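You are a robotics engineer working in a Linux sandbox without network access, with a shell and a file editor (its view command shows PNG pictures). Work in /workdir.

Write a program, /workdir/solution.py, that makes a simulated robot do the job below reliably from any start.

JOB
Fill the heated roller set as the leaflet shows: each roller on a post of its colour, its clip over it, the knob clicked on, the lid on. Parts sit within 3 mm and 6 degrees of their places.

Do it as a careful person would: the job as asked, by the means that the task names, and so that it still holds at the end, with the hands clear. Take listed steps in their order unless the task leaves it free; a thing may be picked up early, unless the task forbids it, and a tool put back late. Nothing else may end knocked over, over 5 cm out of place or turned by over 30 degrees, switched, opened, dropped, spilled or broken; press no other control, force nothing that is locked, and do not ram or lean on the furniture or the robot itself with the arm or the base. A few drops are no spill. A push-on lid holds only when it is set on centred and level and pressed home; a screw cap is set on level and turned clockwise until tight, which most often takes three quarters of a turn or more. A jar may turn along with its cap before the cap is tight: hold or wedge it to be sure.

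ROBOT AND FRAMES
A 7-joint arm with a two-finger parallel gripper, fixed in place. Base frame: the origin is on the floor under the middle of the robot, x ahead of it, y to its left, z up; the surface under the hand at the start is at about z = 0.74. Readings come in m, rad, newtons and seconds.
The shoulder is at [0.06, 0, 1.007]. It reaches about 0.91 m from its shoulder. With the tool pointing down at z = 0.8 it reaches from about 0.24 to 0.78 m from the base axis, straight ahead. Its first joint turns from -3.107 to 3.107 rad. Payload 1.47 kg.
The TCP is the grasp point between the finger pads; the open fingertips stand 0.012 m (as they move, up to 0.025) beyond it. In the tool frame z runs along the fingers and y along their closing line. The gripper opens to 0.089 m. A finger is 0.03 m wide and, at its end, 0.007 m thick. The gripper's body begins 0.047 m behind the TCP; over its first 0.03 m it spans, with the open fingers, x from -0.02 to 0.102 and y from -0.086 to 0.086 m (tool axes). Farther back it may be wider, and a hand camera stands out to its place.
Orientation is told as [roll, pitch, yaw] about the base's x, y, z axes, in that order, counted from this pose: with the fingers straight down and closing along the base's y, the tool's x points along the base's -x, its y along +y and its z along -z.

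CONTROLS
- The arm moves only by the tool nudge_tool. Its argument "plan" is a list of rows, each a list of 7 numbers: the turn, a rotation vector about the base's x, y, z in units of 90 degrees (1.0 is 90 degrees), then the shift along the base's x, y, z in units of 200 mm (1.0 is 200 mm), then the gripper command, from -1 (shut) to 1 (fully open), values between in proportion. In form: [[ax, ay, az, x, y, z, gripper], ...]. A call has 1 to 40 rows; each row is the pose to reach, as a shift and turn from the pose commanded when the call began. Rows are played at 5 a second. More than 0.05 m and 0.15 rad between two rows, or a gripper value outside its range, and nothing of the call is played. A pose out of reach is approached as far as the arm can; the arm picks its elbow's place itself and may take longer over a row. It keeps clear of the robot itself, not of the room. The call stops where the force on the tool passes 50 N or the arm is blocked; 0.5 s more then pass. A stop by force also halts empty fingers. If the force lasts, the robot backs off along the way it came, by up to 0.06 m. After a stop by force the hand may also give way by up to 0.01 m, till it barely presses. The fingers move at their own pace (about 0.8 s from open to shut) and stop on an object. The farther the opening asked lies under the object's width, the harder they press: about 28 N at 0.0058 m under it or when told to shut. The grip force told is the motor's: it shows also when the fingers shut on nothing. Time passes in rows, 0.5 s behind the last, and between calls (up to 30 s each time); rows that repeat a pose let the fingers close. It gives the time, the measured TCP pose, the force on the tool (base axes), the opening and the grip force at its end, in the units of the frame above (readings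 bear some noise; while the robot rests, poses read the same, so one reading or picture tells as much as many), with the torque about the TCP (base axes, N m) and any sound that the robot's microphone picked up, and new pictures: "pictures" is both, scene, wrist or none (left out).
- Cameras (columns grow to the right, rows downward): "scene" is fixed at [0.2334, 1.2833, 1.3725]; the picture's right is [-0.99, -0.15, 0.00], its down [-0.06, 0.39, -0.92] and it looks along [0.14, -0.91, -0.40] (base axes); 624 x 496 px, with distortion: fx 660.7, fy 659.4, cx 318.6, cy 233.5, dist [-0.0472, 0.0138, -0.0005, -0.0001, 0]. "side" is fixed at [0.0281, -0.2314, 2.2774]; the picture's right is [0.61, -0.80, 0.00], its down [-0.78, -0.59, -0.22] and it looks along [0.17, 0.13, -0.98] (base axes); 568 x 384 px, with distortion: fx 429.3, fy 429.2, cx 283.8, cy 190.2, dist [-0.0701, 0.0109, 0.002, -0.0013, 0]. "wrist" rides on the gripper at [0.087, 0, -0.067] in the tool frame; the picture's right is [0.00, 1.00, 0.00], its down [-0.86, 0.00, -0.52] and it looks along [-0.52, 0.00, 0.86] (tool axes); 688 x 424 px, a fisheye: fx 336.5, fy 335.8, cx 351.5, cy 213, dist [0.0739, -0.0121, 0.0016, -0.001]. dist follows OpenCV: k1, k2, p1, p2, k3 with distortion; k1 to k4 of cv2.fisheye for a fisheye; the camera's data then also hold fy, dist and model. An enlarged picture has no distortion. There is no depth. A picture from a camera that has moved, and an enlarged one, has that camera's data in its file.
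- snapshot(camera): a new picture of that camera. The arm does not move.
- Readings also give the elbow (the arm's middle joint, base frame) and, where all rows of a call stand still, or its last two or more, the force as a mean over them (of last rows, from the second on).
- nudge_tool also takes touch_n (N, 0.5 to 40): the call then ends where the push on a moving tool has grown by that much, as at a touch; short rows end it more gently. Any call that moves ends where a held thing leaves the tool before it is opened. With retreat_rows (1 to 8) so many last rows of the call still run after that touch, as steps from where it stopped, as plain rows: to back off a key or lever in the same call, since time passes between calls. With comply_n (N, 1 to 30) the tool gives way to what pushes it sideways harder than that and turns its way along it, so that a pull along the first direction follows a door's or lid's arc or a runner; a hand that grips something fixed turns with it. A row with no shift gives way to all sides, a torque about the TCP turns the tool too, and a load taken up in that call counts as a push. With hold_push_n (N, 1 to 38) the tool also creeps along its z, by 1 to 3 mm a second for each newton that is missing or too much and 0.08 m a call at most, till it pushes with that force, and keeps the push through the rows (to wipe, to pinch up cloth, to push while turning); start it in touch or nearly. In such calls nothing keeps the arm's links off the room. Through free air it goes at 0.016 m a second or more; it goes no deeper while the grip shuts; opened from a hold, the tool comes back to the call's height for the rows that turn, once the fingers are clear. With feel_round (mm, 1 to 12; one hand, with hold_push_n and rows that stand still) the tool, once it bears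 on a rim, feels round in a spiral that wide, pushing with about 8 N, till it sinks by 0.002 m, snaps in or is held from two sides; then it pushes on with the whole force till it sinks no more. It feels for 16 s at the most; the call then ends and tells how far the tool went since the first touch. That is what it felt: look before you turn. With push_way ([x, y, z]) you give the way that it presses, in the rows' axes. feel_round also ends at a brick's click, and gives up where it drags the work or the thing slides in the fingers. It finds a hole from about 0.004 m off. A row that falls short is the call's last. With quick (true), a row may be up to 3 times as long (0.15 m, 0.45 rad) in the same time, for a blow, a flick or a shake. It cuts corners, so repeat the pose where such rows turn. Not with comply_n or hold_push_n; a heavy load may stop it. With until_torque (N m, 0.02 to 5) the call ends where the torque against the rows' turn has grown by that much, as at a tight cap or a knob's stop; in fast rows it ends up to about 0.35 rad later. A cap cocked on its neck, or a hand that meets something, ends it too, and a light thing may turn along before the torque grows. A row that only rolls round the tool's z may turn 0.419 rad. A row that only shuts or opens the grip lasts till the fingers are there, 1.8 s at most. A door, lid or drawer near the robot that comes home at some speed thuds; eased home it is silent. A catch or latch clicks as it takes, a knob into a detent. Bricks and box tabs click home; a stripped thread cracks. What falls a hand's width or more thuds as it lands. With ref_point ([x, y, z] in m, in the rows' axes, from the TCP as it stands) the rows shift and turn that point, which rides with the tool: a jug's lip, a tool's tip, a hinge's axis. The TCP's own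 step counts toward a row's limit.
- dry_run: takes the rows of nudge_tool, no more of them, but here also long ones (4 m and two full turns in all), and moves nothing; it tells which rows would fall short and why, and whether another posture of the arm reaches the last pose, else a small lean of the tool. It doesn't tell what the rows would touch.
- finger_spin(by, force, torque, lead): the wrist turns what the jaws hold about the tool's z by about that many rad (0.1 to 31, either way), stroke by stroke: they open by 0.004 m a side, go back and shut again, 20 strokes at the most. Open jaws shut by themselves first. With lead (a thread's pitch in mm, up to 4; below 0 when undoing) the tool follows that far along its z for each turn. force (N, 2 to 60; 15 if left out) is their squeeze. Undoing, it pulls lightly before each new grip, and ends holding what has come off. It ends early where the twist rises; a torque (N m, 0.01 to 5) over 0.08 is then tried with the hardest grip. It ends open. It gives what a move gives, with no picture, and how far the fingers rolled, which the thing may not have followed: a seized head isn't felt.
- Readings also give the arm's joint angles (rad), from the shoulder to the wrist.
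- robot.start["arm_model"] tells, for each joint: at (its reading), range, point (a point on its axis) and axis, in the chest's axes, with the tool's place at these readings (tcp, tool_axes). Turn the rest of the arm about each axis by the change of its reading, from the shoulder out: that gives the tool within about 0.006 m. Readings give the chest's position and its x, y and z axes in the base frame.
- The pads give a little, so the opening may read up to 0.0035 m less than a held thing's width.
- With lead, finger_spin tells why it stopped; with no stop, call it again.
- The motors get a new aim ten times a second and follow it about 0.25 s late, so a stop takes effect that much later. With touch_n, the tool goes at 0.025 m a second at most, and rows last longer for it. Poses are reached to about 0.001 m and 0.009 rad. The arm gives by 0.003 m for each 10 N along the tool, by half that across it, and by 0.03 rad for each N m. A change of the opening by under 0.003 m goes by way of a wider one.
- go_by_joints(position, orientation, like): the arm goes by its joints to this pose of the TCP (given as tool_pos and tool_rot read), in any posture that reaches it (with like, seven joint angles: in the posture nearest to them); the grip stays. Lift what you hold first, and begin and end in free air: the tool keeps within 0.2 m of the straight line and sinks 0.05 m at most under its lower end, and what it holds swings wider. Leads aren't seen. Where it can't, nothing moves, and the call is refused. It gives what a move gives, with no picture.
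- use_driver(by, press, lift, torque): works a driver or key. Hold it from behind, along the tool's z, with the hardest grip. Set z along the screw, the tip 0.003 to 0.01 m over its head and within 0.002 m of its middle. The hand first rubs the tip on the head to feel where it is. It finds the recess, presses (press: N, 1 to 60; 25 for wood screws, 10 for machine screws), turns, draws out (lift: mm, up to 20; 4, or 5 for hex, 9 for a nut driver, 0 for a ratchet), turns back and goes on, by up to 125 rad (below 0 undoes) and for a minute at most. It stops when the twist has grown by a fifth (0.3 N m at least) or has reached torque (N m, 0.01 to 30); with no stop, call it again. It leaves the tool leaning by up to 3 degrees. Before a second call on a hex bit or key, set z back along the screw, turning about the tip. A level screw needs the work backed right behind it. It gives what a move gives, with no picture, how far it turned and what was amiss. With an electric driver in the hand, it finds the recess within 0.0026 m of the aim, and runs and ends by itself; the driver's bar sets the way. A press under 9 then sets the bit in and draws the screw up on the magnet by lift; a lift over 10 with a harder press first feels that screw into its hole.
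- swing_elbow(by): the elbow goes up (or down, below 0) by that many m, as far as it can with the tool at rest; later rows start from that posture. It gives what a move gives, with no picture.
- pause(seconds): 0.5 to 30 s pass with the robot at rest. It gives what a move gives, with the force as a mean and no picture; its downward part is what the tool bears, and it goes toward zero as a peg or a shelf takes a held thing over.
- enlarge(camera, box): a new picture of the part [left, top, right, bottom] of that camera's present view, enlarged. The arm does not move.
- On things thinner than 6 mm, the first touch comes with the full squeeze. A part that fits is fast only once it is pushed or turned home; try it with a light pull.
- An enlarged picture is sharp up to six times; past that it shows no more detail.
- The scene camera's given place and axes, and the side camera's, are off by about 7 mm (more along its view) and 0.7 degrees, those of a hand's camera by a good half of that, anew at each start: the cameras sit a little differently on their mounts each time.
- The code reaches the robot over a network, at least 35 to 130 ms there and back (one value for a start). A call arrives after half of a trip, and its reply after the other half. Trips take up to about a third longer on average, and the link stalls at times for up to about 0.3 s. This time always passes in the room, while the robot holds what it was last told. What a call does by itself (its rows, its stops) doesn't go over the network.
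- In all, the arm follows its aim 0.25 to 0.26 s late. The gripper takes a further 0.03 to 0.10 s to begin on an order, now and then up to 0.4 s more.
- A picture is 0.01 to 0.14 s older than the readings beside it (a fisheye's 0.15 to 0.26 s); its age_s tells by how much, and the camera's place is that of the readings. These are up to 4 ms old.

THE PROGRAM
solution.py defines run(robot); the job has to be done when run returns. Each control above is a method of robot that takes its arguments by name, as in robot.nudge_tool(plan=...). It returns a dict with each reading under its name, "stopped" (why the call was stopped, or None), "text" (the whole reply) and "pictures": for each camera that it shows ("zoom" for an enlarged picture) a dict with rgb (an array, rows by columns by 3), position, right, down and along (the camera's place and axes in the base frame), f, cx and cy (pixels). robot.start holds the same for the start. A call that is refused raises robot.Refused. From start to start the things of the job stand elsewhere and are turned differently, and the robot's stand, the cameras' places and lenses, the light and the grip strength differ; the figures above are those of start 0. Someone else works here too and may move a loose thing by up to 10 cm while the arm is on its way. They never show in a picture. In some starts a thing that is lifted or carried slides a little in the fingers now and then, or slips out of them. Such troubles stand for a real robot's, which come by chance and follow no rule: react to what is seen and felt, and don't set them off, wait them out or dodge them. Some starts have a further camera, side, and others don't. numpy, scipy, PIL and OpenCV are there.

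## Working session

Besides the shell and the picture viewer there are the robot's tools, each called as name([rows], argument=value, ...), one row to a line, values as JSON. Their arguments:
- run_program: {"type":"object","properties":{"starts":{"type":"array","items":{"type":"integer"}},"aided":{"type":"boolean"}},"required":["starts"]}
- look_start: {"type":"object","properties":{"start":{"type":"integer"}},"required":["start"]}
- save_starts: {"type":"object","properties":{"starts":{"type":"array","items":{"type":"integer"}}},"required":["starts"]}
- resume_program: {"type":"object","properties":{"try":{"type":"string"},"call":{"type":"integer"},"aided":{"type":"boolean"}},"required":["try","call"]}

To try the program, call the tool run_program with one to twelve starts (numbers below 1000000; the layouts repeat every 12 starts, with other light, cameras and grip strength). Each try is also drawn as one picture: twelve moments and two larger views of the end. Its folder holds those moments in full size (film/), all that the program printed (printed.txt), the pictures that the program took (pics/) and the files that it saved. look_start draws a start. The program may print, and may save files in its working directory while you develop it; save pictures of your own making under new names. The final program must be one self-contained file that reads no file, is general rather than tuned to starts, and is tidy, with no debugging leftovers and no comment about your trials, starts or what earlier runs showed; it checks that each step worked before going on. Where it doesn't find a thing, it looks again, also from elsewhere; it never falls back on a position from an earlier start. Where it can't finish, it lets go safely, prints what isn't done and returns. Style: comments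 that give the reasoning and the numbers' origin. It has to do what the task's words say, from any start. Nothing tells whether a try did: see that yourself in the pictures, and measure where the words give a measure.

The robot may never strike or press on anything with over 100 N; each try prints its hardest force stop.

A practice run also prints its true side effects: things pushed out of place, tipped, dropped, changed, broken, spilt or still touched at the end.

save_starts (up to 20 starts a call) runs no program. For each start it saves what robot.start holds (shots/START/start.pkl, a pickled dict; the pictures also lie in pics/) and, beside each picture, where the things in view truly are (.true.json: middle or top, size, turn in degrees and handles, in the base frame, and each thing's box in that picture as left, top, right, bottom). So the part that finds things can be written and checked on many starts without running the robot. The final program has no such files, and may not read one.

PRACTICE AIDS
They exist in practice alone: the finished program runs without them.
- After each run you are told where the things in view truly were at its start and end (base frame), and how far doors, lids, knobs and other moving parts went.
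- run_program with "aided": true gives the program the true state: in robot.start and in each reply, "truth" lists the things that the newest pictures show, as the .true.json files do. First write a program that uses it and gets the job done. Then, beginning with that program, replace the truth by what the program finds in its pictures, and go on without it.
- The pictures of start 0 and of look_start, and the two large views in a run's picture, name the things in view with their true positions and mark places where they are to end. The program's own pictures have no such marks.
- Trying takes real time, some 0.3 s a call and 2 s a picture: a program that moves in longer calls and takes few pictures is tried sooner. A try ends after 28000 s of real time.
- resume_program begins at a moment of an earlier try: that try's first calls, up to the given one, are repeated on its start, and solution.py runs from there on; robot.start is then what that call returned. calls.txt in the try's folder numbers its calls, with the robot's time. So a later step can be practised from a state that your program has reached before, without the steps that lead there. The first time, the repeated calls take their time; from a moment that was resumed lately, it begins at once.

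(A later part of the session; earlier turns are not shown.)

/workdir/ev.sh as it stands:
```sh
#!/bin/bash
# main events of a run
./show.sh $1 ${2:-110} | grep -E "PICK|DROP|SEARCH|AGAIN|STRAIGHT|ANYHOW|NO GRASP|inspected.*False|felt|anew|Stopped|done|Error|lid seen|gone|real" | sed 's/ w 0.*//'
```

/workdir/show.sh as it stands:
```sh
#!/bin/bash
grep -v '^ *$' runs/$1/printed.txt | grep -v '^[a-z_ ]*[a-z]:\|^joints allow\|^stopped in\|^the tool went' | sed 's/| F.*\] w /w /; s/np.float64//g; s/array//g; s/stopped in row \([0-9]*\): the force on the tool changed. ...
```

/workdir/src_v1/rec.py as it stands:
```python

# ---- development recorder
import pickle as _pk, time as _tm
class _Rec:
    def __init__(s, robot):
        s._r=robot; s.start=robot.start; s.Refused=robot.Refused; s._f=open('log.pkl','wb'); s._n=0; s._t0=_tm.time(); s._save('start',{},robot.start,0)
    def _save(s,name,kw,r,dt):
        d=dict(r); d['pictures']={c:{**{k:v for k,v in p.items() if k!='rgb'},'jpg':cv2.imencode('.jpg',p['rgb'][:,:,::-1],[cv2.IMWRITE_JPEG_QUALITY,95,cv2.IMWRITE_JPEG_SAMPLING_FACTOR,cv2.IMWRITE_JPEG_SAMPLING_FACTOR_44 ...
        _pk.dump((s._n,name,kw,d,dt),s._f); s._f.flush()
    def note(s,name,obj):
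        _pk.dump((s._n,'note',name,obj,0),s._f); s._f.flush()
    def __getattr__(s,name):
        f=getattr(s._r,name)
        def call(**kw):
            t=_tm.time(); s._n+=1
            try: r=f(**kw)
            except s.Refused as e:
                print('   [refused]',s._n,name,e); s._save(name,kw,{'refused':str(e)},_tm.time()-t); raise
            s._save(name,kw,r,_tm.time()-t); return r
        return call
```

run_program(starts=[16,17,19,20,21,23])

```text
start 16: the program ran to its end; ended at 902 s after 596 calls; force stops 0; side effects: none; picture: runs/017_start16/film.png
truly, at the start (base frame, m): roller heater middle [0.521, 0.313, 0.79], turned 42.0 degrees; small heated roller middle [0.389, 0.216, 0.771], turned 132.0 degrees; small roller clip middle [0.91, -0.062, 0.768], turned -117.0 degrees; small heated roller middle [0.211, 0.659, 0.771], turned -110.0 degrees; small roller clip middle [0.827, -0.148, 0.768], turned -63.0 degrees; small heated roller middle [0.267, 0.37, 0.779], turned 164.0 degrees; small roller clip middle [0.619, 0.152, 0.776], turned 150.0 degrees; medium heated roller middle [0.107, 0.583, 0.771], turned 72.0 degrees; medium roller clip middle [0.717, 0.175, 0.776], turned -103.0 degrees; medium heated roller middle [0.548, 0.508, 0.771], turned -145.0 degrees; medium roller clip middle [0.477, 0.143, 0.768], turned 62.0 degrees; medium heated roller middle [0.196, 0.598, 0.779], turned -146.0 degrees; medium roller clip middle [0.67, 0.108, 0.776], turned -164.0 degrees; large heated roller middle [0.276, 0.523, 0.779], turned -72.0 degrees; large roller clip middle [0.476, 0.675, 0.768], turned -106.0 degrees; large heated roller middle [0.368, 0.643, 0.779], turned -78.0 degrees
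truly, at the end (base frame, m): roller heater middle [0.52, 0.312, 0.79], turned 42.0 degrees; small heated roller middle [0.494, 0.251, 0.819], turned 115.0 degrees; small roller clip middle [0.494, 0.252, 0.816], turned 42.0 degrees; small heated roller middle [0.583, 0.331, 0.819], turned -124.0 degrees; small roller clip middle [0.582, 0.332, 0.816], turned 41.0 degrees; small heated roller middle [0.539, 0.291, 0.819], turned 111.0 degrees; small roller clip middle [0.538, 0.293, 0.816], turned 41.0 degrees; medium heated roller middle [0.553, 0.364, 0.819], turned 43.0 degrees; medium roller clip middle [0.552, 0.366, 0.816], turned 42.0 degrees; medium heated roller middle [0.464, 0.284, 0.819], turned -112.0 degrees; medium roller clip middle [0.463, 0.286, 0.816], turned 42.0 degrees; medium heated roller middle [0.509, 0.325, 0.819], turned -141.0 degrees; medium roller clip middle [0.506, 0.328, 0.816], turned 41.0 degrees; large heated roller middle [0.519, 0.402, 0.819], turned -42.0 degrees; large roller clip middle [0.518, 0.405, 0.816], turned 42.0 degrees; large heated roller middle [0.43, 0.322, 0.819], turned -136.0 degrees

start 17: the program ran to its end; ended at 968 s after 621 calls; force stops 0; side effects: none; picture: runs/017_start17/film.png
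truly, at the start (base frame, m): roller heater middle [0.411, 0.283, 0.79], turned -131.0 degrees; small heated roller middle [0.16, 0.517, 0.779], turned 35.0 degrees; small roller clip middle [0.663, -0.105, 0.776], turned 15.0 degrees; small heated roller middle [0.003, 0.465, 0.771], turned -130.0 degrees; small roller clip middle [0.535, 0.214, 0.752], turned 25.0 degrees; small heated roller middle [0.281, 0.622, 0.779], turned -169.0 degrees; small roller clip middle [0.577, 0.019, 0.776], turned 48.0 degrees; medium heated roller middle [0.078, 0.53, 0.779], turned -3.0 degrees; medium roller clip middle [0.699, -0.177, 0.768], turned -98.0 degrees; medium heated roller middle [0.242, 0.377, 0.779], turned -134.0 degrees; medium roller clip middle [0.661, 0.247, 0.776], turned 22.0 degrees; medium heated roller middle [0.159, 0.396, 0.779], turned -33.0 degrees; medium roller clip middle [0.611, 0.09, 0.776], turned 21.0 degrees; large heated roller middle [0.069, 0.388, 0.757], turned -39.0 degrees; large roller clip middle [0.207, 0.767, 0.768], turned 144.0 degrees; large heated roller middle [0.228, 0.496, 0.779], turned 179.0 degrees
truly, at the end (base frame, m): roller heater middle [0.411, 0.283, 0.79], turned -131.0 degrees; small heated roller middle [0.391, 0.302, 0.819], turned 38.0 degrees; small roller clip middle [0.393, 0.3, 0.816], turned -131.0 degrees; small heated roller middle [0.429, 0.347, 0.819], turned -140.0 degrees; small roller clip middle [0.431, 0.346, 0.816], turned 48.0 degrees; small heated roller middle [0.351, 0.256, 0.819], turned 130.0 degrees; small roller clip middle [0.353, 0.255, 0.816], turned -131.0 degrees; medium heated roller middle [0.385, 0.227, 0.819], turned -69.0 degrees; medium roller clip middle [0.387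, 0.226, 0.816], turned -131.0 degrees; medium heated roller middle [0.425, 0.273, 0.819], turned -159.0 degrees; medium roller clip middle [0.428, 0.271, 0.816], turned -130.0 degrees; medium heated roller middle [0.464, 0.318, 0.819], turned -78.0 degrees; medium roller clip middle [0.466, 0.317, 0.816], turned -131.0 degrees; large heated roller middle [0.425, 0.193, 0.819], turned -99.0 degrees; large roller clip middle [0.428, 0.19, 0.816], turned -131.0 degrees; large heated roller middle [0.463, 0.238, 0.819], turned 29.0 degrees

start 19: the program ran to its end; ended at 857 s after 569 calls; force stops 0; side effects: none; picture: runs/017_start19/film.png
truly, at the start (base frame, m): roller heater middle [0.363, 0.266, 0.79], turned -141.0 degrees; small heated roller middle [0.001, 0.662, 0.771], turned 146.0 degrees; small roller clip middle [0.616, 0.032, 0.776], turned 127.0 degrees; small heated roller middle [0.03, 0.518, 0.779], turned -178.0 degrees; small roller clip middle [0.64, -0.143, 0.768], turned -9.0 degrees; small heated roller middle [0.056, 0.411, 0.771], turned 82.0 degrees; small roller clip middle [0.494, 0.371, 0.768], turned -55.0 degrees; medium heated roller middle [0.339, 0.675, 0.771], turned 79.0 degrees; medium roller clip middle [0.566, -0.077, 0.776], turned -97.0 degrees; medium heated roller middle [-0.077, 0.584, 0.771], turned -35.0 degrees; medium roller clip middle [0.475, -0.028, 0.768], turned -118.0 degrees; medium heated roller middle [0.123, 0.47, 0.779], turned -36.0 degrees; medium roller clip middle [0.595, 0.326, 0.755], turned -56.0 degrees; large heated roller middle [0.398, 0.478, 0.771], turned 124.0 degrees; large roller clip middle [0.247, 0.783, 0.768], turned 114.0 degrees; large heated roller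 middle [0.165, 0.311, 0.771], turned 155.0 degrees
truly, at the end (base frame, m): roller heater middle [0.363, 0.266, 0.79], turned -141.0 degrees; small heated roller middle [0.391, 0.326, 0.819], turned 100.0 degrees; small roller clip middle [0.348, 0.286, 0.816], turned -141.0 degrees; small heated roller middle [0.298, 0.25, 0.819], turned 121.0 degrees; small roller clip middle [0.3, 0.249, 0.816], turned -141.0 degrees; small heated roller middle [0.345, 0.288, 0.819], turned 31.0 degrees; small roller clip middle [0.393, 0.325, 0.816], turned -141.0 degrees; medium heated roller middle [0.326, 0.215, 0.819], turned 23.0 degrees; medium roller clip middle [0.327, 0.214, 0.816], turned -141.0 degrees; medium heated roller middle [0.42, 0.29, 0.819], turned -57.0 degrees; medium roller clip middle [0.375, 0.252, 0.816], turned -141.0 degrees; medium heated roller middle [0.373, 0.253, 0.819], turned -94.0 degrees; medium roller clip middle [0.421, 0.288, 0.816], turned 39.0 degrees; large heated roller middle [0.452, 0.252, 0.819], turned 70.0 degrees; large roller clip middle [0.409, 0.212, 0.816], turned -140.0 degrees; large heated roller middle [0.406, 0.214, 0.819], turned 150.0 degrees

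start 20: the program ran to its end; ended at 968 s after 630 calls; force stops 0; side effects: none; picture: runs/017_start20/film.png
truly, at the start (base frame, m): roller heater middle [0.451, 0.359, 0.79], turned 59.0 degrees; small heated roller middle [0.153, 0.46, 0.779], turned 49.0 degrees; small roller clip middle [0.517, 0.119, 0.776], turned 113.0 degrees; small heated roller middle [0.184, 0.529, 0.779], turned 21.0 degrees; small roller clip middle [0.74, -0.052, 0.768], turned -151.0 degrees; small heated roller middle [0.166, 0.65, 0.779], turned -141.0 degrees; small roller clip middle [0.38, 0.206, 0.768], turned -162.0 degrees; medium heated roller middle [0.127, 0.745, 0.771], turned 130.0 degrees; medium roller clip middle [0.305, 0.264, 0.768], turned -179.0 degrees; medium heated roller middle [0.241, 0.603, 0.779], turned 139.0 degrees; medium roller clip middle [0.459, 0.062, 0.768], turned -118.0 degrees; medium heated roller middle [0.121, 0.494, 0.779], turned -133.0 degrees; medium roller clip middle [0.575, 0.005, 0.776], turned -149.0 degrees; large heated roller middle [0.055, 0.738, 0.771], turned -128.0 degrees; large roller clip middle [0.432, 0.53, 0.757], turned -127.0 degrees; large heated roller middle [0.023, 0.674, 0.771], turned -103.0 degrees
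truly, at the end (base frame, m): roller heater middle [0.451, 0.358, 0.79], turned 59.0 degrees; small heated roller middle [0.506, 0.395, 0.819], turned -17.0 degrees; small roller clip middle [0.471, 0.345, 0.816], turned 60.0 degrees; small heated roller middle [0.474, 0.344, 0.819], turned 10.0 degrees; small roller clip middle [0.505, 0.397, 0.816], turned 61.0 degrees; small heated roller middle [0.444, 0.292, 0.819], turned -134.0 degrees; small roller clip middle [0.442, 0.292, 0.816], turned 59.0 degrees; medium heated roller middle [0.406, 0.315, 0.819], turned 44.0 degrees; medium roller clip middle [0.404, 0.316, 0.816], turned 59.0 degrees; medium heated roller middle [0.467, 0.418, 0.819], turned 93.0 degrees; medium roller clip middle [0.433, 0.367, 0.816], turned 59.0 degrees; medium heated roller middle [0.436, 0.366, 0.819], turned -137.0 degrees; medium roller clip middle [0.464, 0.42, 0.816], turned 59.0 degrees; large heated roller middle [0.362, 0.341, 0.819], turned 167.0 degrees; large roller clip middle [0.359, 0.342, 0.816], turned -121.0 degrees; large heated roller middle [0.424, 0.445, 0.819], turned -138.0 degrees

start 21: the program ran to its end; ended at 944 s after 573 calls; force stops 0; side effects: none; picture: runs/017_start21/film.png
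truly, at the start (base frame, m): roller heater middle [0.414, -0.155, 0.79], turned -93.0 degrees; small heated roller middle [0.423, 0.265, 0.779], turned 79.0 degrees; small roller clip middle [0.474, -0.677, 0.768], turned 30.0 degrees; small heated roller middle [0.263, 0.05, 0.771], turned 103.0 degrees; small roller clip middle [0.382, -0.437, 0.776], turned 108.0 degrees; small heated roller middle [0.33, -0.012, 0.771], turned -75.0 degrees; small roller clip middle [0.3, -0.653, 0.768], turned -50.0 degrees; medium heated roller middle [0.606, -0.12, 0.771], turned -99.0 degrees; medium roller clip middle [0.481, -0.346, 0.776], turned -125.0 degrees; medium heated roller middle [0.449, 0.347, 0.771], turned 27.0 degrees; medium roller clip middle [0.456, -0.507, 0.776], turned -11.0 degrees; medium heated roller middle [0.724, 0.199, 0.771], turned 144.0 degrees; medium roller clip middle [0.44, -0.433, 0.776], turned 54.0 degrees; large heated roller middle [0.425, 0.072, 0.779], turned 91.0 degrees; large roller clip middle [0.275, 0.207, 0.757], turned 0.0 degrees; large heated roller middle [0.486, 0.283, 0.779], turned 8.0 degrees
truly, at the end (base frame, m): roller heater middle [0.412, -0.154, 0.79], turned -92.0 degrees; small heated roller middle [0.386, -0.093, 0.819], turned -5.0 degrees; small roller clip middle [0.39, -0.093, 0.816], turned -92.0 degrees; small heated roller middle [0.382, -0.214, 0.819], turned -38.0 degrees; small roller clip middle [0.385, -0.153, 0.816], turned -92.0 degrees; small heated roller middle [0.384, -0.153, 0.819], turned 43.0 degrees; small roller clip middle [0.384, -0.214, 0.816], turned -91.0 degrees; medium heated roller middle [0.429, -0.155, 0.819], turned -142.0 degrees; medium roller clip middle [0.433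, -0.156, 0.816], turned -92.0 degrees; medium heated roller middle [0.427, -0.215, 0.819], turned -38.0 degrees; medium roller clip middle [0.433, -0.095, 0.816], turned -92.0 degrees; medium heated roller middle [0.431, -0.095, 0.819], turned 168.0 degrees; medium roller clip middle [0.431, -0.215, 0.816], turned -92.0 degrees; large heated roller middle [0.48, -0.157, 0.819], turned 87.0 degrees; large roller clip middle [0.486, -0.098, 0.816], turned 86.0 degrees; large heated roller middle [0.483, -0.097, 0.819], turned 76.0 degrees

start 23: the program ran to its end; ended at 983 s after 663 calls; force stops 0; side effects: none; picture: runs/017_start23/film.png
truly, at the start (base frame, m): roller heater middle [0.476, 0.266, 0.79], turned -46.0 degrees; small heated roller middle [0.359, 0.51, 0.779], turned 49.0 degrees; small roller clip middle [0.488, -0.052, 0.752], turned 125.0 degrees; small heated roller middle [0.308, 0.305, 0.771], turned -82.0 degrees; small roller clip middle [0.428, 0.106, 0.768], turned 24.0 degrees; small heated roller middle [0.144, 0.404, 0.779], turned 137.0 degrees; small roller clip middle [0.404, 0.038, 0.768], turned 129.0 degrees; medium heated roller middle [0.165, 0.291, 0.771], turned 64.0 degrees; medium roller clip middle [0.813, -0.086, 0.755], turned -144.0 degrees; medium heated roller middle [0.128, 0.613, 0.771], turned 19.0 degrees; medium roller clip middle [0.661, -0.015, 0.776], turned -143.0 degrees; medium heated roller middle [0.437, 0.56, 0.755], turned -47.0 degrees; medium roller clip middle [0.684, 0.254, 0.768], turned 62.0 degrees; large heated roller middle [0.026, 0.414, 0.771], turned 121.0 degrees; large roller clip middle [0.374, 0.445, 0.776], turned 146.0 degrees; large heated roller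 middle [0.317, 0.617, 0.779], turned -166.0 degrees
truly, at the end (base frame, m): roller heater middle [0.476, 0.266, 0.79], turned -46.0 degrees; small heated roller middle [0.497, 0.202, 0.819], turned -44.0 degrees; small roller clip middle [0.415, 0.291, 0.816], turned 136.0 degrees; small heated roller middle [0.455, 0.246, 0.819], turned -97.0 degrees; small roller clip middle [0.499, 0.203, 0.816], turned -47.0 degrees; small heated roller middle [0.414, 0.289, 0.819], turned 72.0 degrees; small roller clip middle [0.457, 0.247, 0.816], turned -46.0 degrees; medium heated roller middle [0.488, 0.277, 0.819], turned 29.0 degrees; medium roller clip middle [0.448, 0.323, 0.816], turned 133.0 degrees; medium heated roller middle [0.446, 0.321, 0.819], turned -70.0 degrees; medium roller clip middle [0.489, 0.279, 0.816], turned -46.0 degrees; medium heated roller middle [0.529, 0.234, 0.819], turned 148.0 degrees; medium roller clip middle [0.531, 0.235, 0.816], turned -46.0 degrees; large heated roller middle [0.483, 0.356, 0.819], turned 16.0 degrees; large roller clip middle [0.568, 0.272, 0.816], turned -46.0 degrees; large heated roller middle [0.567, 0.27, 0.819], turned 175.0 degrees
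```

```bash
cd /workdir; for s in 16 17 19 20 21 23; do echo == $s; ./ev.sh 017_start$s 100 | grep -v "PICK"; ./ev.sh 017_start$s | grep -c PICK;  ./show.sh 017_start$s 110 | awk '/PICK knob/{p=1} p' | grep "lowered\|in hand\|look"; ./show.sh 017_start$s | awk '$1=="heater"{print $NF}' | sort -n | head -4 | xargs; done
```

```text
== 16
164 257.2   anew 0.23 0.23 [ 1.  -0.3  0.6]
182 286.8   anew 0.27 0.45 [ 7.5 -2.8  0.8]
188 295.1   anew 0.48 0.48 [ 0.2 -0.2 -0.1]
201 317.2   anew 0.51 0.51 [-0.3  1.   0.1]
293 485.0 felt [-1.9 -0.4 -0.9] 
451 725.9   anew 0.41 0.41 [ 1.  -0.6  1.5]
533 835.9 felt [-0.9 -0.4 -0.4] snap
All done.
real 769.3306033611298                                                                              
24
524 817.5 look [0.5 0.1 0.2] [-0.  0. -0.] 0.83 w 0.046 
531 825.4 in hand [-0.8  0.1  0.4] [-0. -0.  0.] 1.0 w 0.0301 
532 830.5 lowered [ 1.1 -0.5  7.4]  w 0.0301 TOUCH
578 874.7 look [ 0.5 -0.1  0.3] [-0.1  0.1 -0.2] 0.94 w 0.086 
586 885.5 in hand [ 0.9  0.  -0.6] [ 0.1 -0.1 -0.1] 0.91 w 0.0699 
587 890.9 lowered [-0.7 -0.1  1.1] snap w 0.0699 TOUCH
592 897.2 lowered [ 1.  -0.  -0.3] snap w 0.0 
594 900.0 lowered [ 0.1 -1.2 -0.3] snap w 0.0 
0.82 0.82 0.88 0.91
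== 17
65 111.2 DROPPED [0.228 0.496 0.95 ] 
66 112.5 SEARCH [0.2282 0.4955 0.9495]
129 210.0 SEARCH [0.06867025 0.38689573 0.75908291]
215 350.3   anew 0.43 0.47 [ 0.7  1.  -0.3]
302 492.7   anew 0.0 0.0 [-12.7  -5.8  -6.8]
302 492.7 SEARCH [ 0.69631278 -0.17524226  0.76853239]
479 792.6 felt [ 1.7 -3.2 -0.5] 
560 896.3 felt [ 0.1 -0.7 -1.1] snap
All done.
real 782.3448061943054                                                                              
23
551 879.7 look [-0.4 -0.3 -1. ] [ 0. -0.  0.] 0.88 w 0.0455 
558 888.1 in hand [-0.3  0.1 -0.1] [-0.  -0.2 -0. ] 1.0 w 0.03 
559 893.5 lowered [-0.2  0.1  5.6]  w 0.03 TOUCH
605 941.2 look [ 0.5 -0.5  0.1] [ 0.3 -0.1  0. ] 0.74 w 0.0311 
611 950.5 in hand [ 1.4  0.7 -0.6] [-0.  -0.6  0.2] 0.84 w 0.016 
612 956.1 lowered [ 0.9 -1.1  1.6] snap w 0.016 TOUCH
617 962.8 lowered [1.3 2.7 0.3] snap w 0.0 
619 965.6 lowered [0.3 1.8 0. ] snap w 0.0 
0.94 0.97 0.97 0.97
== 19
170 271.4   anew 0.35 0.34 [ 0.2 -0.3 -0.3]
507 787.0 felt [ 1.5 -1.2 -1. ] snap
All done.
real 727.2681691646576                                                                              
20
498 768.1 look [-0.4 -0.7 -0.6] [-0.  0. -0.] 0.87 w 0.0465 
505 775.8 in hand [-0.3  0.  -0.4] [-0.  -0.1 -0. ] 0.29 w 0.0294 
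506 781.0 lowered [0.9 0.4 7.2]  w 0.0294 TOUCH
552 831.5 look [ 2.  -0.4  3.3] [-0.4 -0.3 -0.2] 0.63 w 0.0861 
559 841.6 in hand [-1.   0.8  2.2] [-0.  -0.5 -0.1] 0.85 w 0.0699 
560 846.9 lowered [ 0.6 -1.2  0.9] snap w 0.0699 TOUCH
565 852.7 lowered [-0.4  0.6 -0.5] snap w 0.0001 
567 855.4 lowered [-0.4  1.7 -0.6] snap w 0.0001 
0.4 0.92 0.95 0.95
== 20
127 208.9   anew 0.0 0.0 [  6.8   6.3 -15.1]
127 208.9 SEARCH [0.29893403 0.5119545  0.77677838]
176 285.9 felt [-0.3  1.3  0.2] 
323 543.4 felt [-1.9 -2.6 -0.3] 
462 754.0 STRAIGHTEN 0.9336364726141893
569 901.7 felt [-0.7 -0.2  0.7] snap
All done.
real 797.0170674324036                                                                              
24
560 883.2 look [-0.2 -0.7  0.5] [-0. -0. -0.] 0.86 w 0.0458 
567 893.2 in hand [-0.2 -0.  -0.5] [ 0.  -0.1  0. ] 0.54 w 0.03 
568 898.7 lowered [ 0.  -0.1  7.7]  w 0.03 TOUCH
614 941.8 look [-0.1  0.4 -0.5] [ 0.  -0.1 -0.1] 0.82 w 0.0308 
620 950.7 in hand [ 0.3 -0.8 -1.4] [-0.  -0.1 -0.1] 0.79 w 0.0162 
621 956.8 lowered [-0.2  1.4  1.2] snap w 0.0162 TOUCH
626 962.4 lowered [-0.1 -0.2  0.7] snap w 0.0 
628 965.2 lowered [ 0.  -0.9  0.6] snap w 0.0 
0.76 0.95 0.95 0.96
== 21
184 337.5 felt [-2.1 -0.3 -1.1] 
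445 782.8   anew 0.5 0.53 [-0.8 -0.7  1.1]
511 868.6 felt [ 0.5 -0.5 -0.3] snap
564 932.3 felt [ 1.2 -0.1  1.6] snap
All done.
real 791.4950134754181                                                                              
21
502 851.6 look [ 0.4  0.5 -0.1] [ 6.8 -2.1 -0.2] 0.91 w 0.0462 
509 860.1 in hand [ 0.2 -0.1  0.3] [ 0.  0. -0.] 0.74 w 0.0302 
510 865.4 lowered [ 0.6 -1.4  6.7]  w 0.0302 TOUCH
556 913.6 look [-0.1  0.7  0. ] [-0.2 -0.1  0. ] 0.89 w 0.0306 
562 923.3 in hand [ 1.9 -0.2 -0.6] [ 0.  -0.3  0.1] 0.89 w 0.016 
563 928.6 lowered [ 4.1 -1.9  7.8] snap w 0.016 TOUCH
569 938.9 lowered [ 0.1  0.4 -0.2] snap w 0.0 TOUCH
571 941.7 lowered [ 0.4  0.7 -0.4] snap w 0.0 
0.83 0.93 0.94 0.97
== 23
86 143.0 DROPPED [0.485 0.356 0.946] thud
95 153.6 inspected purple roller -0.06 False
101 160.8 inspected purple roller 0.06 False
101 160.8 SEARCH [0.4847 0.3558 0.9463]
197 308.8 STRAIGHTEN 2.539381638490772
354 576.0 felt [-1.2  2.6 -0.9] thud
362 585.9 STRAIGHTEN 1.4414719023854508
405 652.3 DROPPED [0.496 0.202 0.948] thudthud
414 664.2 inspected pink roller -0.06 False
420 671.6 inspected pink roller 0.06 False
420 671.6 SEARCH [0.4963 0.2015 0.948 ]
459 727.9   anew 0.48 0.29 [ 4.  -3.3  1.2]
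All done.
real 835.6322226524353                                                                              
22
594 906.0 look [ 0.4 -0.1  0.6] [-0.  0. -0.] 0.84 w 0.046 
601 914.0 in hand [ 0.4 -0.2  0.2] [ 0.   0.2 -0. ] 1.0 w 0.0297 
602 919.4 lowered [-0.1  1.2  0. ] thudthudsnap w 0.0297 TOUCH
647 958.3 look [ 0.1 -0.3  0.5] [-0.1  0.3  0.1] 0.92 w 0.0309 
653 967.4 in hand [ 2.2 -0.3 -0.5] [ 0.1 -0.3  0. ] 0.89 w 0.016 
654 972.8 lowered [-0.3  2.   1.7] thudthudsnap w 0.016 TOUCH
659 978.6 lowered [ 0.6 -1.1 -0. ] thudthudsnap w 0.0 
661 981.2 lowered [-0.2 -2.  -0.2] thudthudsnap w 0.0 
0.9 0.96 0.96 0.97
```

View /workdir/runs/017_start20/film.png

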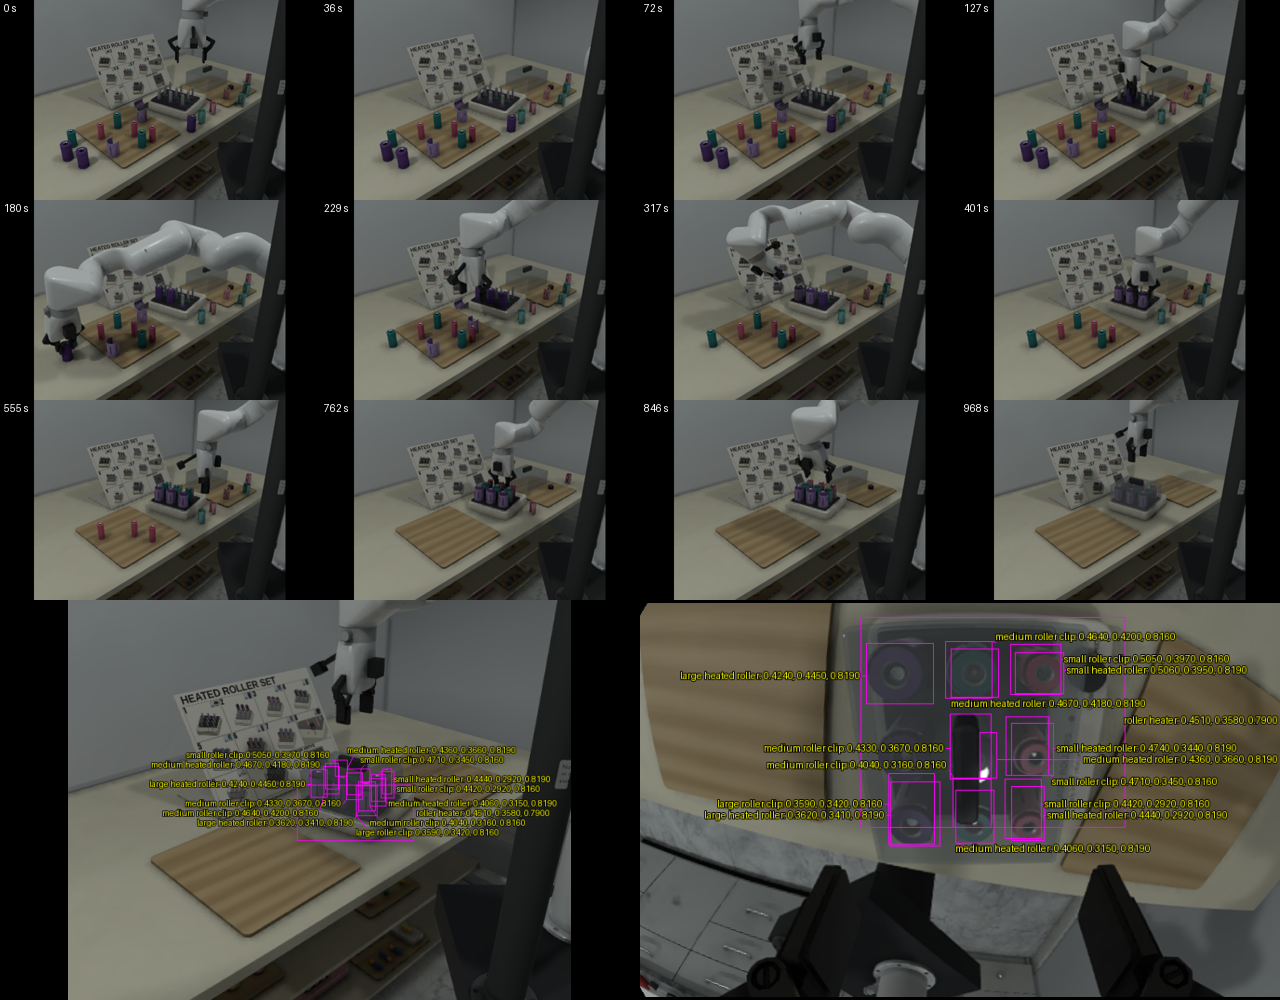

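```bash
cd /workdir && cat build.sh && wc -l src/*.py && cat src/a_base.py src/b_shape.py
```

```text
#!/bin/bash
cd /workdir
if [ "$1" = final ]; then cat src/[a-k]_*.py | grep -v '#D$' > solution.py; else cat src/[a-k]_*.py src/rec.py $1 > solution.py; fi
python -c "import solution"
   142 src/a_base.py
   307 src/b_shape.py
   484 src/c_view.py
   229 src/d_world.py
   270 src/e_plan.py
   121 src/f_arm.py
   453 src/g_job.py
    20 src/rec.py
    36 src/x1.py
    30 src/x2.py
    24 src/x3.py
  2116 total
import collections
import functools
import itertools

import cv2
import numpy as np
from scipy import ndimage
from scipy.spatial import cKDTree
from scipy.spatial.transform import Rotation

UP = np.array([0.0, 0.0, 1.0])
TOOL_ZERO = np.diag([-1.0, 1.0, -1.0])  # the tool's axes where tool_rot reads zero


# ---------------------------------------------------------------- geometry

def unit(v):
    v = np.asarray(v, float)
    return v / np.maximum(np.linalg.norm(v, axis=-1, keepdims=True), 1e-12)


def turn(rotvec):
    return cv2.Rodrigues(np.asarray(rotvec, float))[0]


def rotvec_of(matrix):
    return Rotation.from_matrix(matrix).as_rotvec()


def heading(angle):
    return np.stack([np.cos(angle), np.sin(angle), np.zeros_like(angle, float)], -1)


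def angle_between(a, b):
    return float(np.arccos(np.clip(unit(a) @ unit(b), -1, 1)))


def wrap(angle):
    return (angle + np.pi) % (2 * np.pi) - np.pi


def axes_from(z, y):
    """A rotation matrix with this z axis and a y axis as near to y as can be."""
    z = unit(z)
    x = np.cross(y, z)
    if np.linalg.norm(x) < 1e-6:
        x = np.cross(np.roll(z, 1) + [0.3, 0.1, 0.2], z)
    x = unit(x)
    return np.column_stack([x, np.cross(z, x), z])


def lattice(low, high, step):
    return np.stack(np.meshgrid(*[np.arange(a, b + 1e-6, step) for a, b in zip(low, high)], indexing="ij"), -1)


def yaw_of(pose):
    return float(np.arctan2(pose.R[1, 0], pose.R[0, 0]))


class Pose:
    """A rigid placement: axes R (as columns) and origin p."""

    def __init__(self, R=np.eye(3), p=(0, 0, 0)):
        self.R, self.p = np.array(R, float), np.array(p, float)

    def __matmul__(self, other):
        return Pose(self.R @ other.R, self.R @ other.p + self.p)

    def inverse(self):
        return Pose(self.R.T, -self.R.T @ self.p)

    def out(self, points):
        return np.asarray(points, float) @ self.R.T + self.p

    def into(self, points):
        return (np.asarray(points, float) - self.p) @ self.R

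    def shifted(self, by):
        return Pose(self.R, self.p + by)

    def nudged(self, step):
        """Shifted by step[:3] and turned by step[3:], both in its own axes."""
        return self @ Pose(turn(step[3:]), step[:3])


def near(a, b, distance, angle):
    return np.linalg.norm(a.p - b.p) < distance and np.linalg.norm(rotvec_of(a.R @ b.R.T)) < angle


def tool_axes(yaw, lean=0.0):
    """Fingers down, turned by yaw; a positive lean brings the camera's view toward the vertical."""
    return Rotation.from_euler("xyz", [0, lean, yaw]).as_matrix() @ TOOL_ZERO


# ---------------------------------------------------------------- kinematics

class Kinematics:
    """The arm's joint model, used to tell beforehand what it can reach and in which posture."""

    def __init__(self, start):
        model = start["arm_model"]
        self.chest = Pose(np.array(start["chest axes"]).T, start["chest position"])
        self.at = np.array(model["at"])
        self.low, self.high = np.array(model["range"]).T
        self.low[3] = 0.55  # the elbow is straight at 0.4, where the arm can't be steered well
        self.points, self.axes = np.array(model["point"]), unit(model["axis"])
        self.tool = Pose(np.array(model["tool_axes"]).T, model["tcp"])
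        self.shoulder = self.chest.out(self.points[0])

    def forward(self, joints):
        """The tool's pose, and a point on each joint's axis with that axis."""
        R, p = self.chest.R, self.chest.p
        points, axes = np.empty((7, 3)), np.empty((7, 3))
        for i in range(7):
            points[i], axes[i] = R @ self.points[i] + p, R @ self.axes[i]
            R = R @ turn(self.axes[i] * (joints[i] - self.at[i]))
            p = points[i] - R @ self.points[i]
        return Pose(R, p) @ self.tool, points, axes

    def bearing(self, point):
        return np.arctan2(point[1] - self.shoulder[1], point[0] - self.shoulder[0])

    def solve(self, pose, seed=None, margin=0.15):
        """Joint angles for a tool pose with the elbow straight up (third joint at zero), or None.
        They keep off the joints' stops, since the arm picks a slightly different posture itself."""
        if np.linalg.norm(pose.out([0, 0, -0.247]) - self.shoulder) > 0.72:  # the links' sum, to the wrist
            return None
        if seed is None:
            bearing = self.bearing(pose.p - 0.2 * pose.R[:, 2])
            yaw = np.arctan2(pose.R[0, 1], -pose.R[1, 1])
            seed = [bearing, 0.1, 0, 1.6, 0, 1.4, wrap(bearing - yaw)]
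        joints, free = np.array(seed, float), [0, 1, 3, 4, 5, 6]
        for _ in range(30):
            tool, points, axes = self.forward(joints)
            error = np.r_[pose.p - tool.p, 0.3 * rotvec_of(pose.R @ tool.R.T)]
            if np.linalg.norm(error) < 3e-4:
                joints[6] = wrap(joints[6])
                return joints if np.all((joints > self.low + margin) & (joints < self.high - margin)) else None
            J = np.vstack([np.cross(axes, tool.p - points).T, 0.3 * axes.T])[:, free]
            step = J.T @ np.linalg.solve(J @ J.T + 1e-4 * np.eye(6), error)
            joints[free] += step * min(1.0, 0.5 / np.abs(step).max())
        return None


# ---------------------------------------------------------------- shapes

class Edges:
    """A shape's edges. Each run is points along one, the normals of its two faces, and its bevel."""

    def __init__(self, runs):
        self.points, self.face_a, self.face_b = (
            np.concatenate([np.broadcast_to(run[i], run[0].shape) for run in runs]) for i in range(3))
        self.bevel = np.concatenate([np.full(len(run[0]), run[3]) for run in runs])

    def outline(self, eye):
        """Those points where one face is seen and the other is not, with the outward normal of the
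        line of sight there and the edge's direction. A bevelled edge lies a little farther in."""
        sight = self.points - eye
        a, b = (self.face_a * sight).sum(1), (self.face_b * sight).sum(1)
        normal = unit(np.abs(b)[:, None] * self.face_a + np.abs(a)[:, None] * self.face_b)
        inset = self.bevel * np.minimum(np.abs(a), np.abs(b)) / np.hypot(a, b)
        keep = a * b < 0
        return (self.points - inset[:, None] * normal)[keep], normal[keep], np.cross(self.face_a, self.face_b)[keep]


class Shape:
    """A solid centred on its origin. It tells which lines of sight meet it, its outline as seen from
    a point, and how far points are from it; `cloud` holds points on its surface."""

    def fine_outline(self, eye):
        """The outline with the small features that only an enlarged picture shows."""
        return self.outline(eye)


def joined(*outlines):
    return tuple(np.concatenate([np.broadcast_to(o[i], o[0].shape) for o in outlines]) for i in range(3))


class Cylinder(Shape):
    """Its axis is z. Its side is left out for the angle `gap` to either side of -y."""

    def __init__(self, radius, length, bevel=0.0, gap=0.0):
        self.radius, self.length, self.gap = radius, length, gap
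        self.half = np.array([radius, radius, length / 2])
        self.arc = heading(np.linspace(gap, 2 * np.pi - gap, 49)[:-1] + (np.pi - gap) / 48 - np.pi / 2)
        self.levels = np.linspace(-0.46, 0.46, max(int(length / 0.0025), 2))[:, None] * length * UP
        self.rims = [(self.arc * radius + end * length / 2, self.arc, end, bevel) for end in (UP, -UP)]
        self.edges = Edges(self.rims)
        ring = heading(np.linspace(gap, 2 * np.pi - gap, 21) - np.pi / 2) * radius
        heights = np.linspace(-0.5, 0.5, int(length / 0.007) + 2)[:, None, None] * length * UP
        self.cloud = (ring + heights).reshape(-1, 3)

    def crossings(self, eye, rays, *radii):
        """For each radius, where along the rays they enter and leave a cylinder that wide."""
        ex, ey, ez = eye[..., 0], eye[..., 1], eye[..., 2]
        dx, dy, dz = rays[..., 0], rays[..., 1], rays[..., 2] + 1e-9
        flat = dx * dx + dy * dy + 1e-10
        nearest, miss = -(ex * dx + ey * dy) / flat, (ex * dy - ey * dx) ** 2 / flat
        middle, span = -ez / dz, self.length / 2 / np.abs(dz)
        for radius in radii:
            chord = np.sqrt(np.maximum(radius ** 2 - miss, 0) / flat)
            yield [np.clip(t, middle - span, middle + span) for t in (nearest - chord, nearest + chord)]

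    def hits(self, eye, rays):
        (enter, leave), = self.crossings(eye, rays, self.radius)
        return enter < leave

    def outline(self, eye):
        pieces = [self.edges.outline(eye)]
        away = np.hypot(eye[0], eye[1])
        for side in (1, -1) if away > self.radius else ():
            out = heading(np.arctan2(eye[1], eye[0]) + side * np.arccos(self.radius / away))
            pieces.append((out * self.side_radius(self.levels[:, 2:]) + self.levels, out, UP))
        return joined(*pieces)

    def side_radius(self, z):
        return self.radius

    def distance(self, points):
        return box_distance(np.stack([np.hypot(points[..., 0], points[..., 1]), points[..., 2]], -1), self.half[1:])


class Spool(Cylinder):
    """A roller. Between its two 4 mm rims the ribbed body is 0.8 mm slimmer all round; the mouth of
    its steel bore is 1 mm wider than half the roller."""

    def side_radius(self, z):
        return self.radius - 0.0008 * (np.abs(z) < self.length / 2 - 0.004)

    def fine_outline(self, eye):
        mouth = self.arc * (self.radius / 2 + 0.0005) + np.sign(eye[2]) * self.half * UP
        facing = abs(eye[2]) - self.half[2] > 0.25 * np.linalg.norm(eye)
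        return joined(self.outline(eye), *[(mouth, -self.arc, np.cross(UP, self.arc))] * bool(facing))


class Shell(Cylinder):
    """A clip: a 2 mm wall, open over 100 degrees toward -y, with four slots of 3 by 33.6 mm."""

    SLOTS = heading(np.radians([15, 65, 115, 165]))
    SLOT_HALF = (0.0015, 0.0168)

    def __init__(self, inner, length):
        super().__init__(inner + 0.002, length, gap=np.radians(50))
        self.inner = inner
        walls = ((self.radius, 1), (inner, -1))
        runs = self.rims + [(self.arc * inner + end * length / 2, -self.arc, end, 0.001) for end in (UP, -UP)]
        for side, (radius, face) in itertools.product((1, -1), walls):
            out = heading(side * self.gap - np.pi / 2)
            runs.append((out * radius + self.levels, face * out, side * np.cross(out, UP), 0.0))
        self.edges = Edges(runs)
        runs, (wide, long) = [], self.SLOT_HALF
        for out, side, (radius, face) in itertools.product(self.SLOTS, (1, -1), walls):
            aside = side * np.cross(UP, out)
            runs += [(out * radius + wide * aside + 0.58 * self.levels[::3], face * out, -aside, 0.0),
                     (out * radius + side * long * UP + np.outer([-0.4, 0, 0.4], wide * aside), face * out, -side * UP, 0.0)]
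        self.slot_edges = Edges(runs)

    def in_gap(self, x, y):
        return np.abs(x) <= -y * float(np.tan(self.gap))

    def hits(self, eye, rays):
        """The slots count as solid here."""
        def solid(t):
            return ~self.in_gap(eye[..., 0] + t * rays[..., 0], eye[..., 1] + t * rays[..., 1])

        (enter, leave), (near_end, far_start) = self.crossings(eye, rays, self.radius, self.inner)
        return (((enter < near_end) & (solid(enter) | solid(near_end)))
                | ((far_start < leave) & (solid(far_start) | solid(leave))))

    def outline(self, eye):
        points, normal, along = super().outline(eye)
        keep = ~self.hits(eye, points + 0.001 * normal - eye)
        return points[keep], normal[keep], along[keep]

    def fine_outline(self, eye):
        points, normal, along = self.slot_edges.outline(eye)
        through = points + 0.001 * normal
        path = through + np.arange(-0.06, 0.06, 0.0005)[:, None, None] * unit(through - eye)
        x, y, z = np.moveaxis(path, 2, 0)
        radius = np.hypot(x, y)
        in_slot = (radius ** 2 - (path @ self.SLOTS.T).max(2) ** 2 < self.SLOT_HALF[0] ** 2) & (np.abs(z) < self.SLOT_HALF[1])
        in_wall = (radius > self.inner) & (radius < self.radius) & (np.abs(z) < self.half[2])
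        keep = ~(in_wall & ~in_slot & ~self.in_gap(x, y)).any(0)
        return joined(self.outline(eye), (points[keep], normal[keep], along[keep]))


class Block(Shape):
    """A box with rounded upright corners."""

    def __init__(self, size, corner=0.0, bevel=0.0, spacing=0.005):
        self.half = half = np.array(size) / 2
        self.length = size[2]
        axes, edges, faces = np.eye(3), [], []
        for i in range(3):
            j, k = (i + 1) % 3, (i + 2) % 3
            extent = half[i] - (bevel if i == 2 else corner)
            line = np.linspace(-extent, extent, int(extent / 0.0015) + 2)[:, None] * axes[i]
            for a in (axes[j], -axes[j]):
                for b in (axes[k], -axes[k]):
                    edges.append((line + (a + b) * half, a, b, 0.586 * corner if i == 2 else bevel))
            ticks = [np.linspace(-h, h, 2 if n == i else int(2 * h / spacing) + 2) for n, h in enumerate(half)]
            faces.append(np.stack(np.meshgrid(*ticks), -1).reshape(-1, 3))
        self.edges, self.cloud = Edges(edges), np.concatenate(faces)
        core = np.clip(self.cloud[:, :2], corner - half[:2], half[:2] - corner)
        beyond = self.cloud[:, :2] - core
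        self.cloud[:, :2] = core + unit(beyond) * np.minimum(np.linalg.norm(beyond, axis=1), corner)[:, None]

    def hits(self, eye, rays):
        rays = rays + 1e-9
        middle, span = -eye / rays, self.half.astype(rays.dtype) / np.abs(rays)
        return (middle - span).max(-1) < (middle + span).min(-1)

    def outline(self, eye):
        return self.edges.outline(eye)

    def distance(self, points):
        return box_distance(points, self.half)


class Hood(Block):
    """A clear box, open below. Through its top shows the lower edge of the walls that face away."""

    def __init__(self, size, wall):
        super().__init__(size, corner=2 * wall, bevel=wall / 2)
        inside = Block(np.array(size) - [2 * wall, 2 * wall, 0], corner=4 * wall).edges
        low = (inside.face_a + inside.face_b)[:, 2] < 0
        self.rim, self.outward = inside.points[low], (inside.face_a + inside.face_b + UP)[low]

    def outline(self, eye):
        away = ((self.rim - eye) * self.outward).sum(1) > 0.02
        rim = self.rim[away], -self.outward[away], np.cross(UP, self.outward[away])
        return joined(super().outline(eye), rim)


def box_distance(points, half):
    d = np.abs(points) - half
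    return np.linalg.norm(np.maximum(d, 0), axis=-1) + np.minimum(d.max(-1), 0)


class Thing:
    """A shape of some colour at some place."""

    def __init__(self, kind, colour, shape, pose):
        self.kind, self.colour, self.shape, self.pose = kind, colour, shape, pose
        self.match = 0.0
        self.relief = None

    def __str__(self):
        return self.kind if self.colour == "dark" else f"{self.colour} {self.kind}"

    def at(self, pose):
        return Thing(self.kind, self.colour, self.shape, pose)

    def found_at(self, pose):
        """The same, but a round thing keeps its spin, which no picture can tell."""
        return self.at(Pose(axes_from(pose.R[:, 2], self.pose.R[:, 1]), pose.p) if self.kind in ("roller", "knob") else pose)

    def hits(self, eye, rays):
        return self.shape.hits(self.pose.into(eye), rays @ self.pose.R)

    def distance(self, points):
        return self.shape.distance(self.pose.into(points))

    def cloud(self):
        return self.pose.out(self.shape.cloud)

    def whole(self):
        """The lid is known by its handle; its clear box hangs under that."""
        return [self, LID_BOX.at(self.pose @ LID_BOX.pose)] if self.kind == "lid" else [self]

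    def like(self, other):
        return self.shape is other.shape

    def tilt(self):
        return angle_between(self.pose.R[:, 2], UP)


# The set's measures (m), taken from calibrated close-ups and from the gripper's opening on the parts.
TABLE = 0.74
BOARD = 0.008  # the thickness of the boards that some parts stand on
COLOURS = ("purple", "teal", "pink")  # large, medium, small: the leaflet's order
ROLLER_RADIUS = dict(purple=0.018, teal=0.015, pink=0.012)
SHAPES = {("knob", "dark"): Cylinder(0.015, 0.018, bevel=0.0006),
          ("lid", "dark"): Block((0.07, 0.015, 0.025), corner=0.005, bevel=0.0006)}  # known by its handle
for _colour, _radius in ROLLER_RADIUS.items():
    SHAPES["roller", _colour] = Spool(_radius, 0.062, bevel=0.0008)
    SHAPES["clip", _colour] = Shell(_radius + 0.0008, 0.056)
LID_BOX = Thing("lid box", "clear", Hood((0.184, 0.150, 0.078), 0.002), Pose(p=(0, 0, -0.052)))
LEAFLET = Block((0.44, 0.315, 0.01), spacing=0.02)  # an A3 card, and 0.01 to each side for doubt

# The heater's frame: origin at the foot of the middle post, x along the rows, y away from the panel.
DECK_HEIGHT = 0.048
ROW_Y = dict(purple=0.051, teal=0.0, pink=-0.045)
COLUMN_X = (-0.06, 0.0, 0.06)
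POST_RADIUS = dict(purple=0.008, teal=0.006, pink=0.0045)
POST_LENGTH = 0.054
PANEL_Z = -0.008
SHAFT = Thing("shaft", "steel", Cylinder(0.003, 0.01), Pose(p=(0.055, -0.097, PANEL_Z + 0.005)))
DECK = Thing("deck", "slate", Block((0.177, 0.143, -PANEL_Z), 0.004, 0.0006), Pose(p=(0, 0.0062, PANEL_Z / 2)))
BODY = Thing("body", "white", Block((0.204, 0.214, 0.04), 0.018), Pose(p=(0, -0.017, PANEL_Z - 0.02)))
POSTS, DISCS, SEATS = [], [], []  # SEATS: each part as it is to sit, in the leaflet's order
for _colour in COLOURS:
    for _kind in ("roller", "clip"):
        _shape = SHAPES[_kind, _colour]
        SEATS += [Thing(_kind, _colour, _shape, Pose(p=(x, ROW_Y[_colour], _shape.half[2]))) for x in COLUMN_X]
    for _x in COLUMN_X:
        POSTS.append(Thing("post", "steel", Cylinder(POST_RADIUS[_colour], POST_LENGTH),
                           Pose(p=(_x, ROW_Y[_colour], POST_LENGTH / 2))))
        DISCS.append(Thing("disc", _colour, Cylinder(ROLLER_RADIUS[_colour] - 0.002, 0.0002),
                           Pose(p=(_x, ROW_Y[_colour], 0.0002))))
SEATS.append(Thing("knob", "dark", SHAPES["knob", "dark"],
                   Pose(p=(*SHAFT.pose.p[:2], PANEL_Z + SHAPES["knob", "dark"].half[2]))))
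SEATS.append(Thing("lid", "dark", SHAPES["lid", "dark"],
                   Pose(p=(*DECK.pose.p[:2], PANEL_Z + LID_BOX.shape.half[2] - LID_BOX.pose.p[2]))))


OPEN = 0.089
FINGER_BOXES = 10  # so many of the hand's boxes, the first ones, are its fingers


def hand_boxes(opening):
    """Centres and half sizes of boxes round the hand (tool frame), read off side views of it. The
    fingers swing on links, so they stand farther out the more they are shut."""
    tip, y = fingertip(opening), opening / 2
    elbow_y = np.interp(opening, [0.011, 0.049, 0.089], [0.058, 0.074, 0.087])
    elbow_z = np.interp(opening, [0.011, 0.049, 0.089], [-0.040, -0.046, -0.060])
    middle_y = (y + 0.017 + elbow_y) / 2
    sided = [(-0.016, 0.016, y, y + 0.007, tip - 0.040, tip),  # pad
             (-0.008, 0.008, y, y + 0.014, tip - 0.040, tip - 0.007),  # its backing
             (-0.015, 0.015, y, y + 0.018, tip - 0.075, tip - 0.039),  # knuckle
             (-0.008, 0.008, y, middle_y, -0.09, tip - 0.048),  # links
             (-0.008, 0.008, y, elbow_y, -0.09, elbow_z + 0.006)]
    spans = sided + [(a, b, -d, -c, e, f) for a, b, c, d, e, f in sided]
    spans += [(-0.028, 0.028, -0.053, 0.053, -0.085, -0.047),  # body
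              (-0.038, 0.038, -0.053, 0.053, -0.150, -0.085),
              (-0.057, -0.03, -0.015, 0.015, -0.123, -0.080),  # box on its back
              (0.075, 0.113, -0.016, 0.016, -0.102, -0.064),  # camera
              (0.03, 0.085, -0.008, 0.008, -0.135, -0.090),  # its stalk
              (-0.046, 0.046, -0.055, 0.055, -0.290, -0.150)]  # wrist
    spans = np.array(spans).reshape(-1, 3, 2)
    return spans.mean(2), np.diff(spans, axis=2)[..., 0] / 2


def fingertip(opening):
    return float(np.interp(opening, [0.0, 0.025, 0.037, 0.049, 0.07, 0.089],
                           [0.0235, 0.025, 0.0246, 0.0235, 0.019, 0.012]))


CORNERS = np.array([[x, y, z] for x in (-1, 1) for y in (-1, 1) for z in (-1, 1)], float)
```

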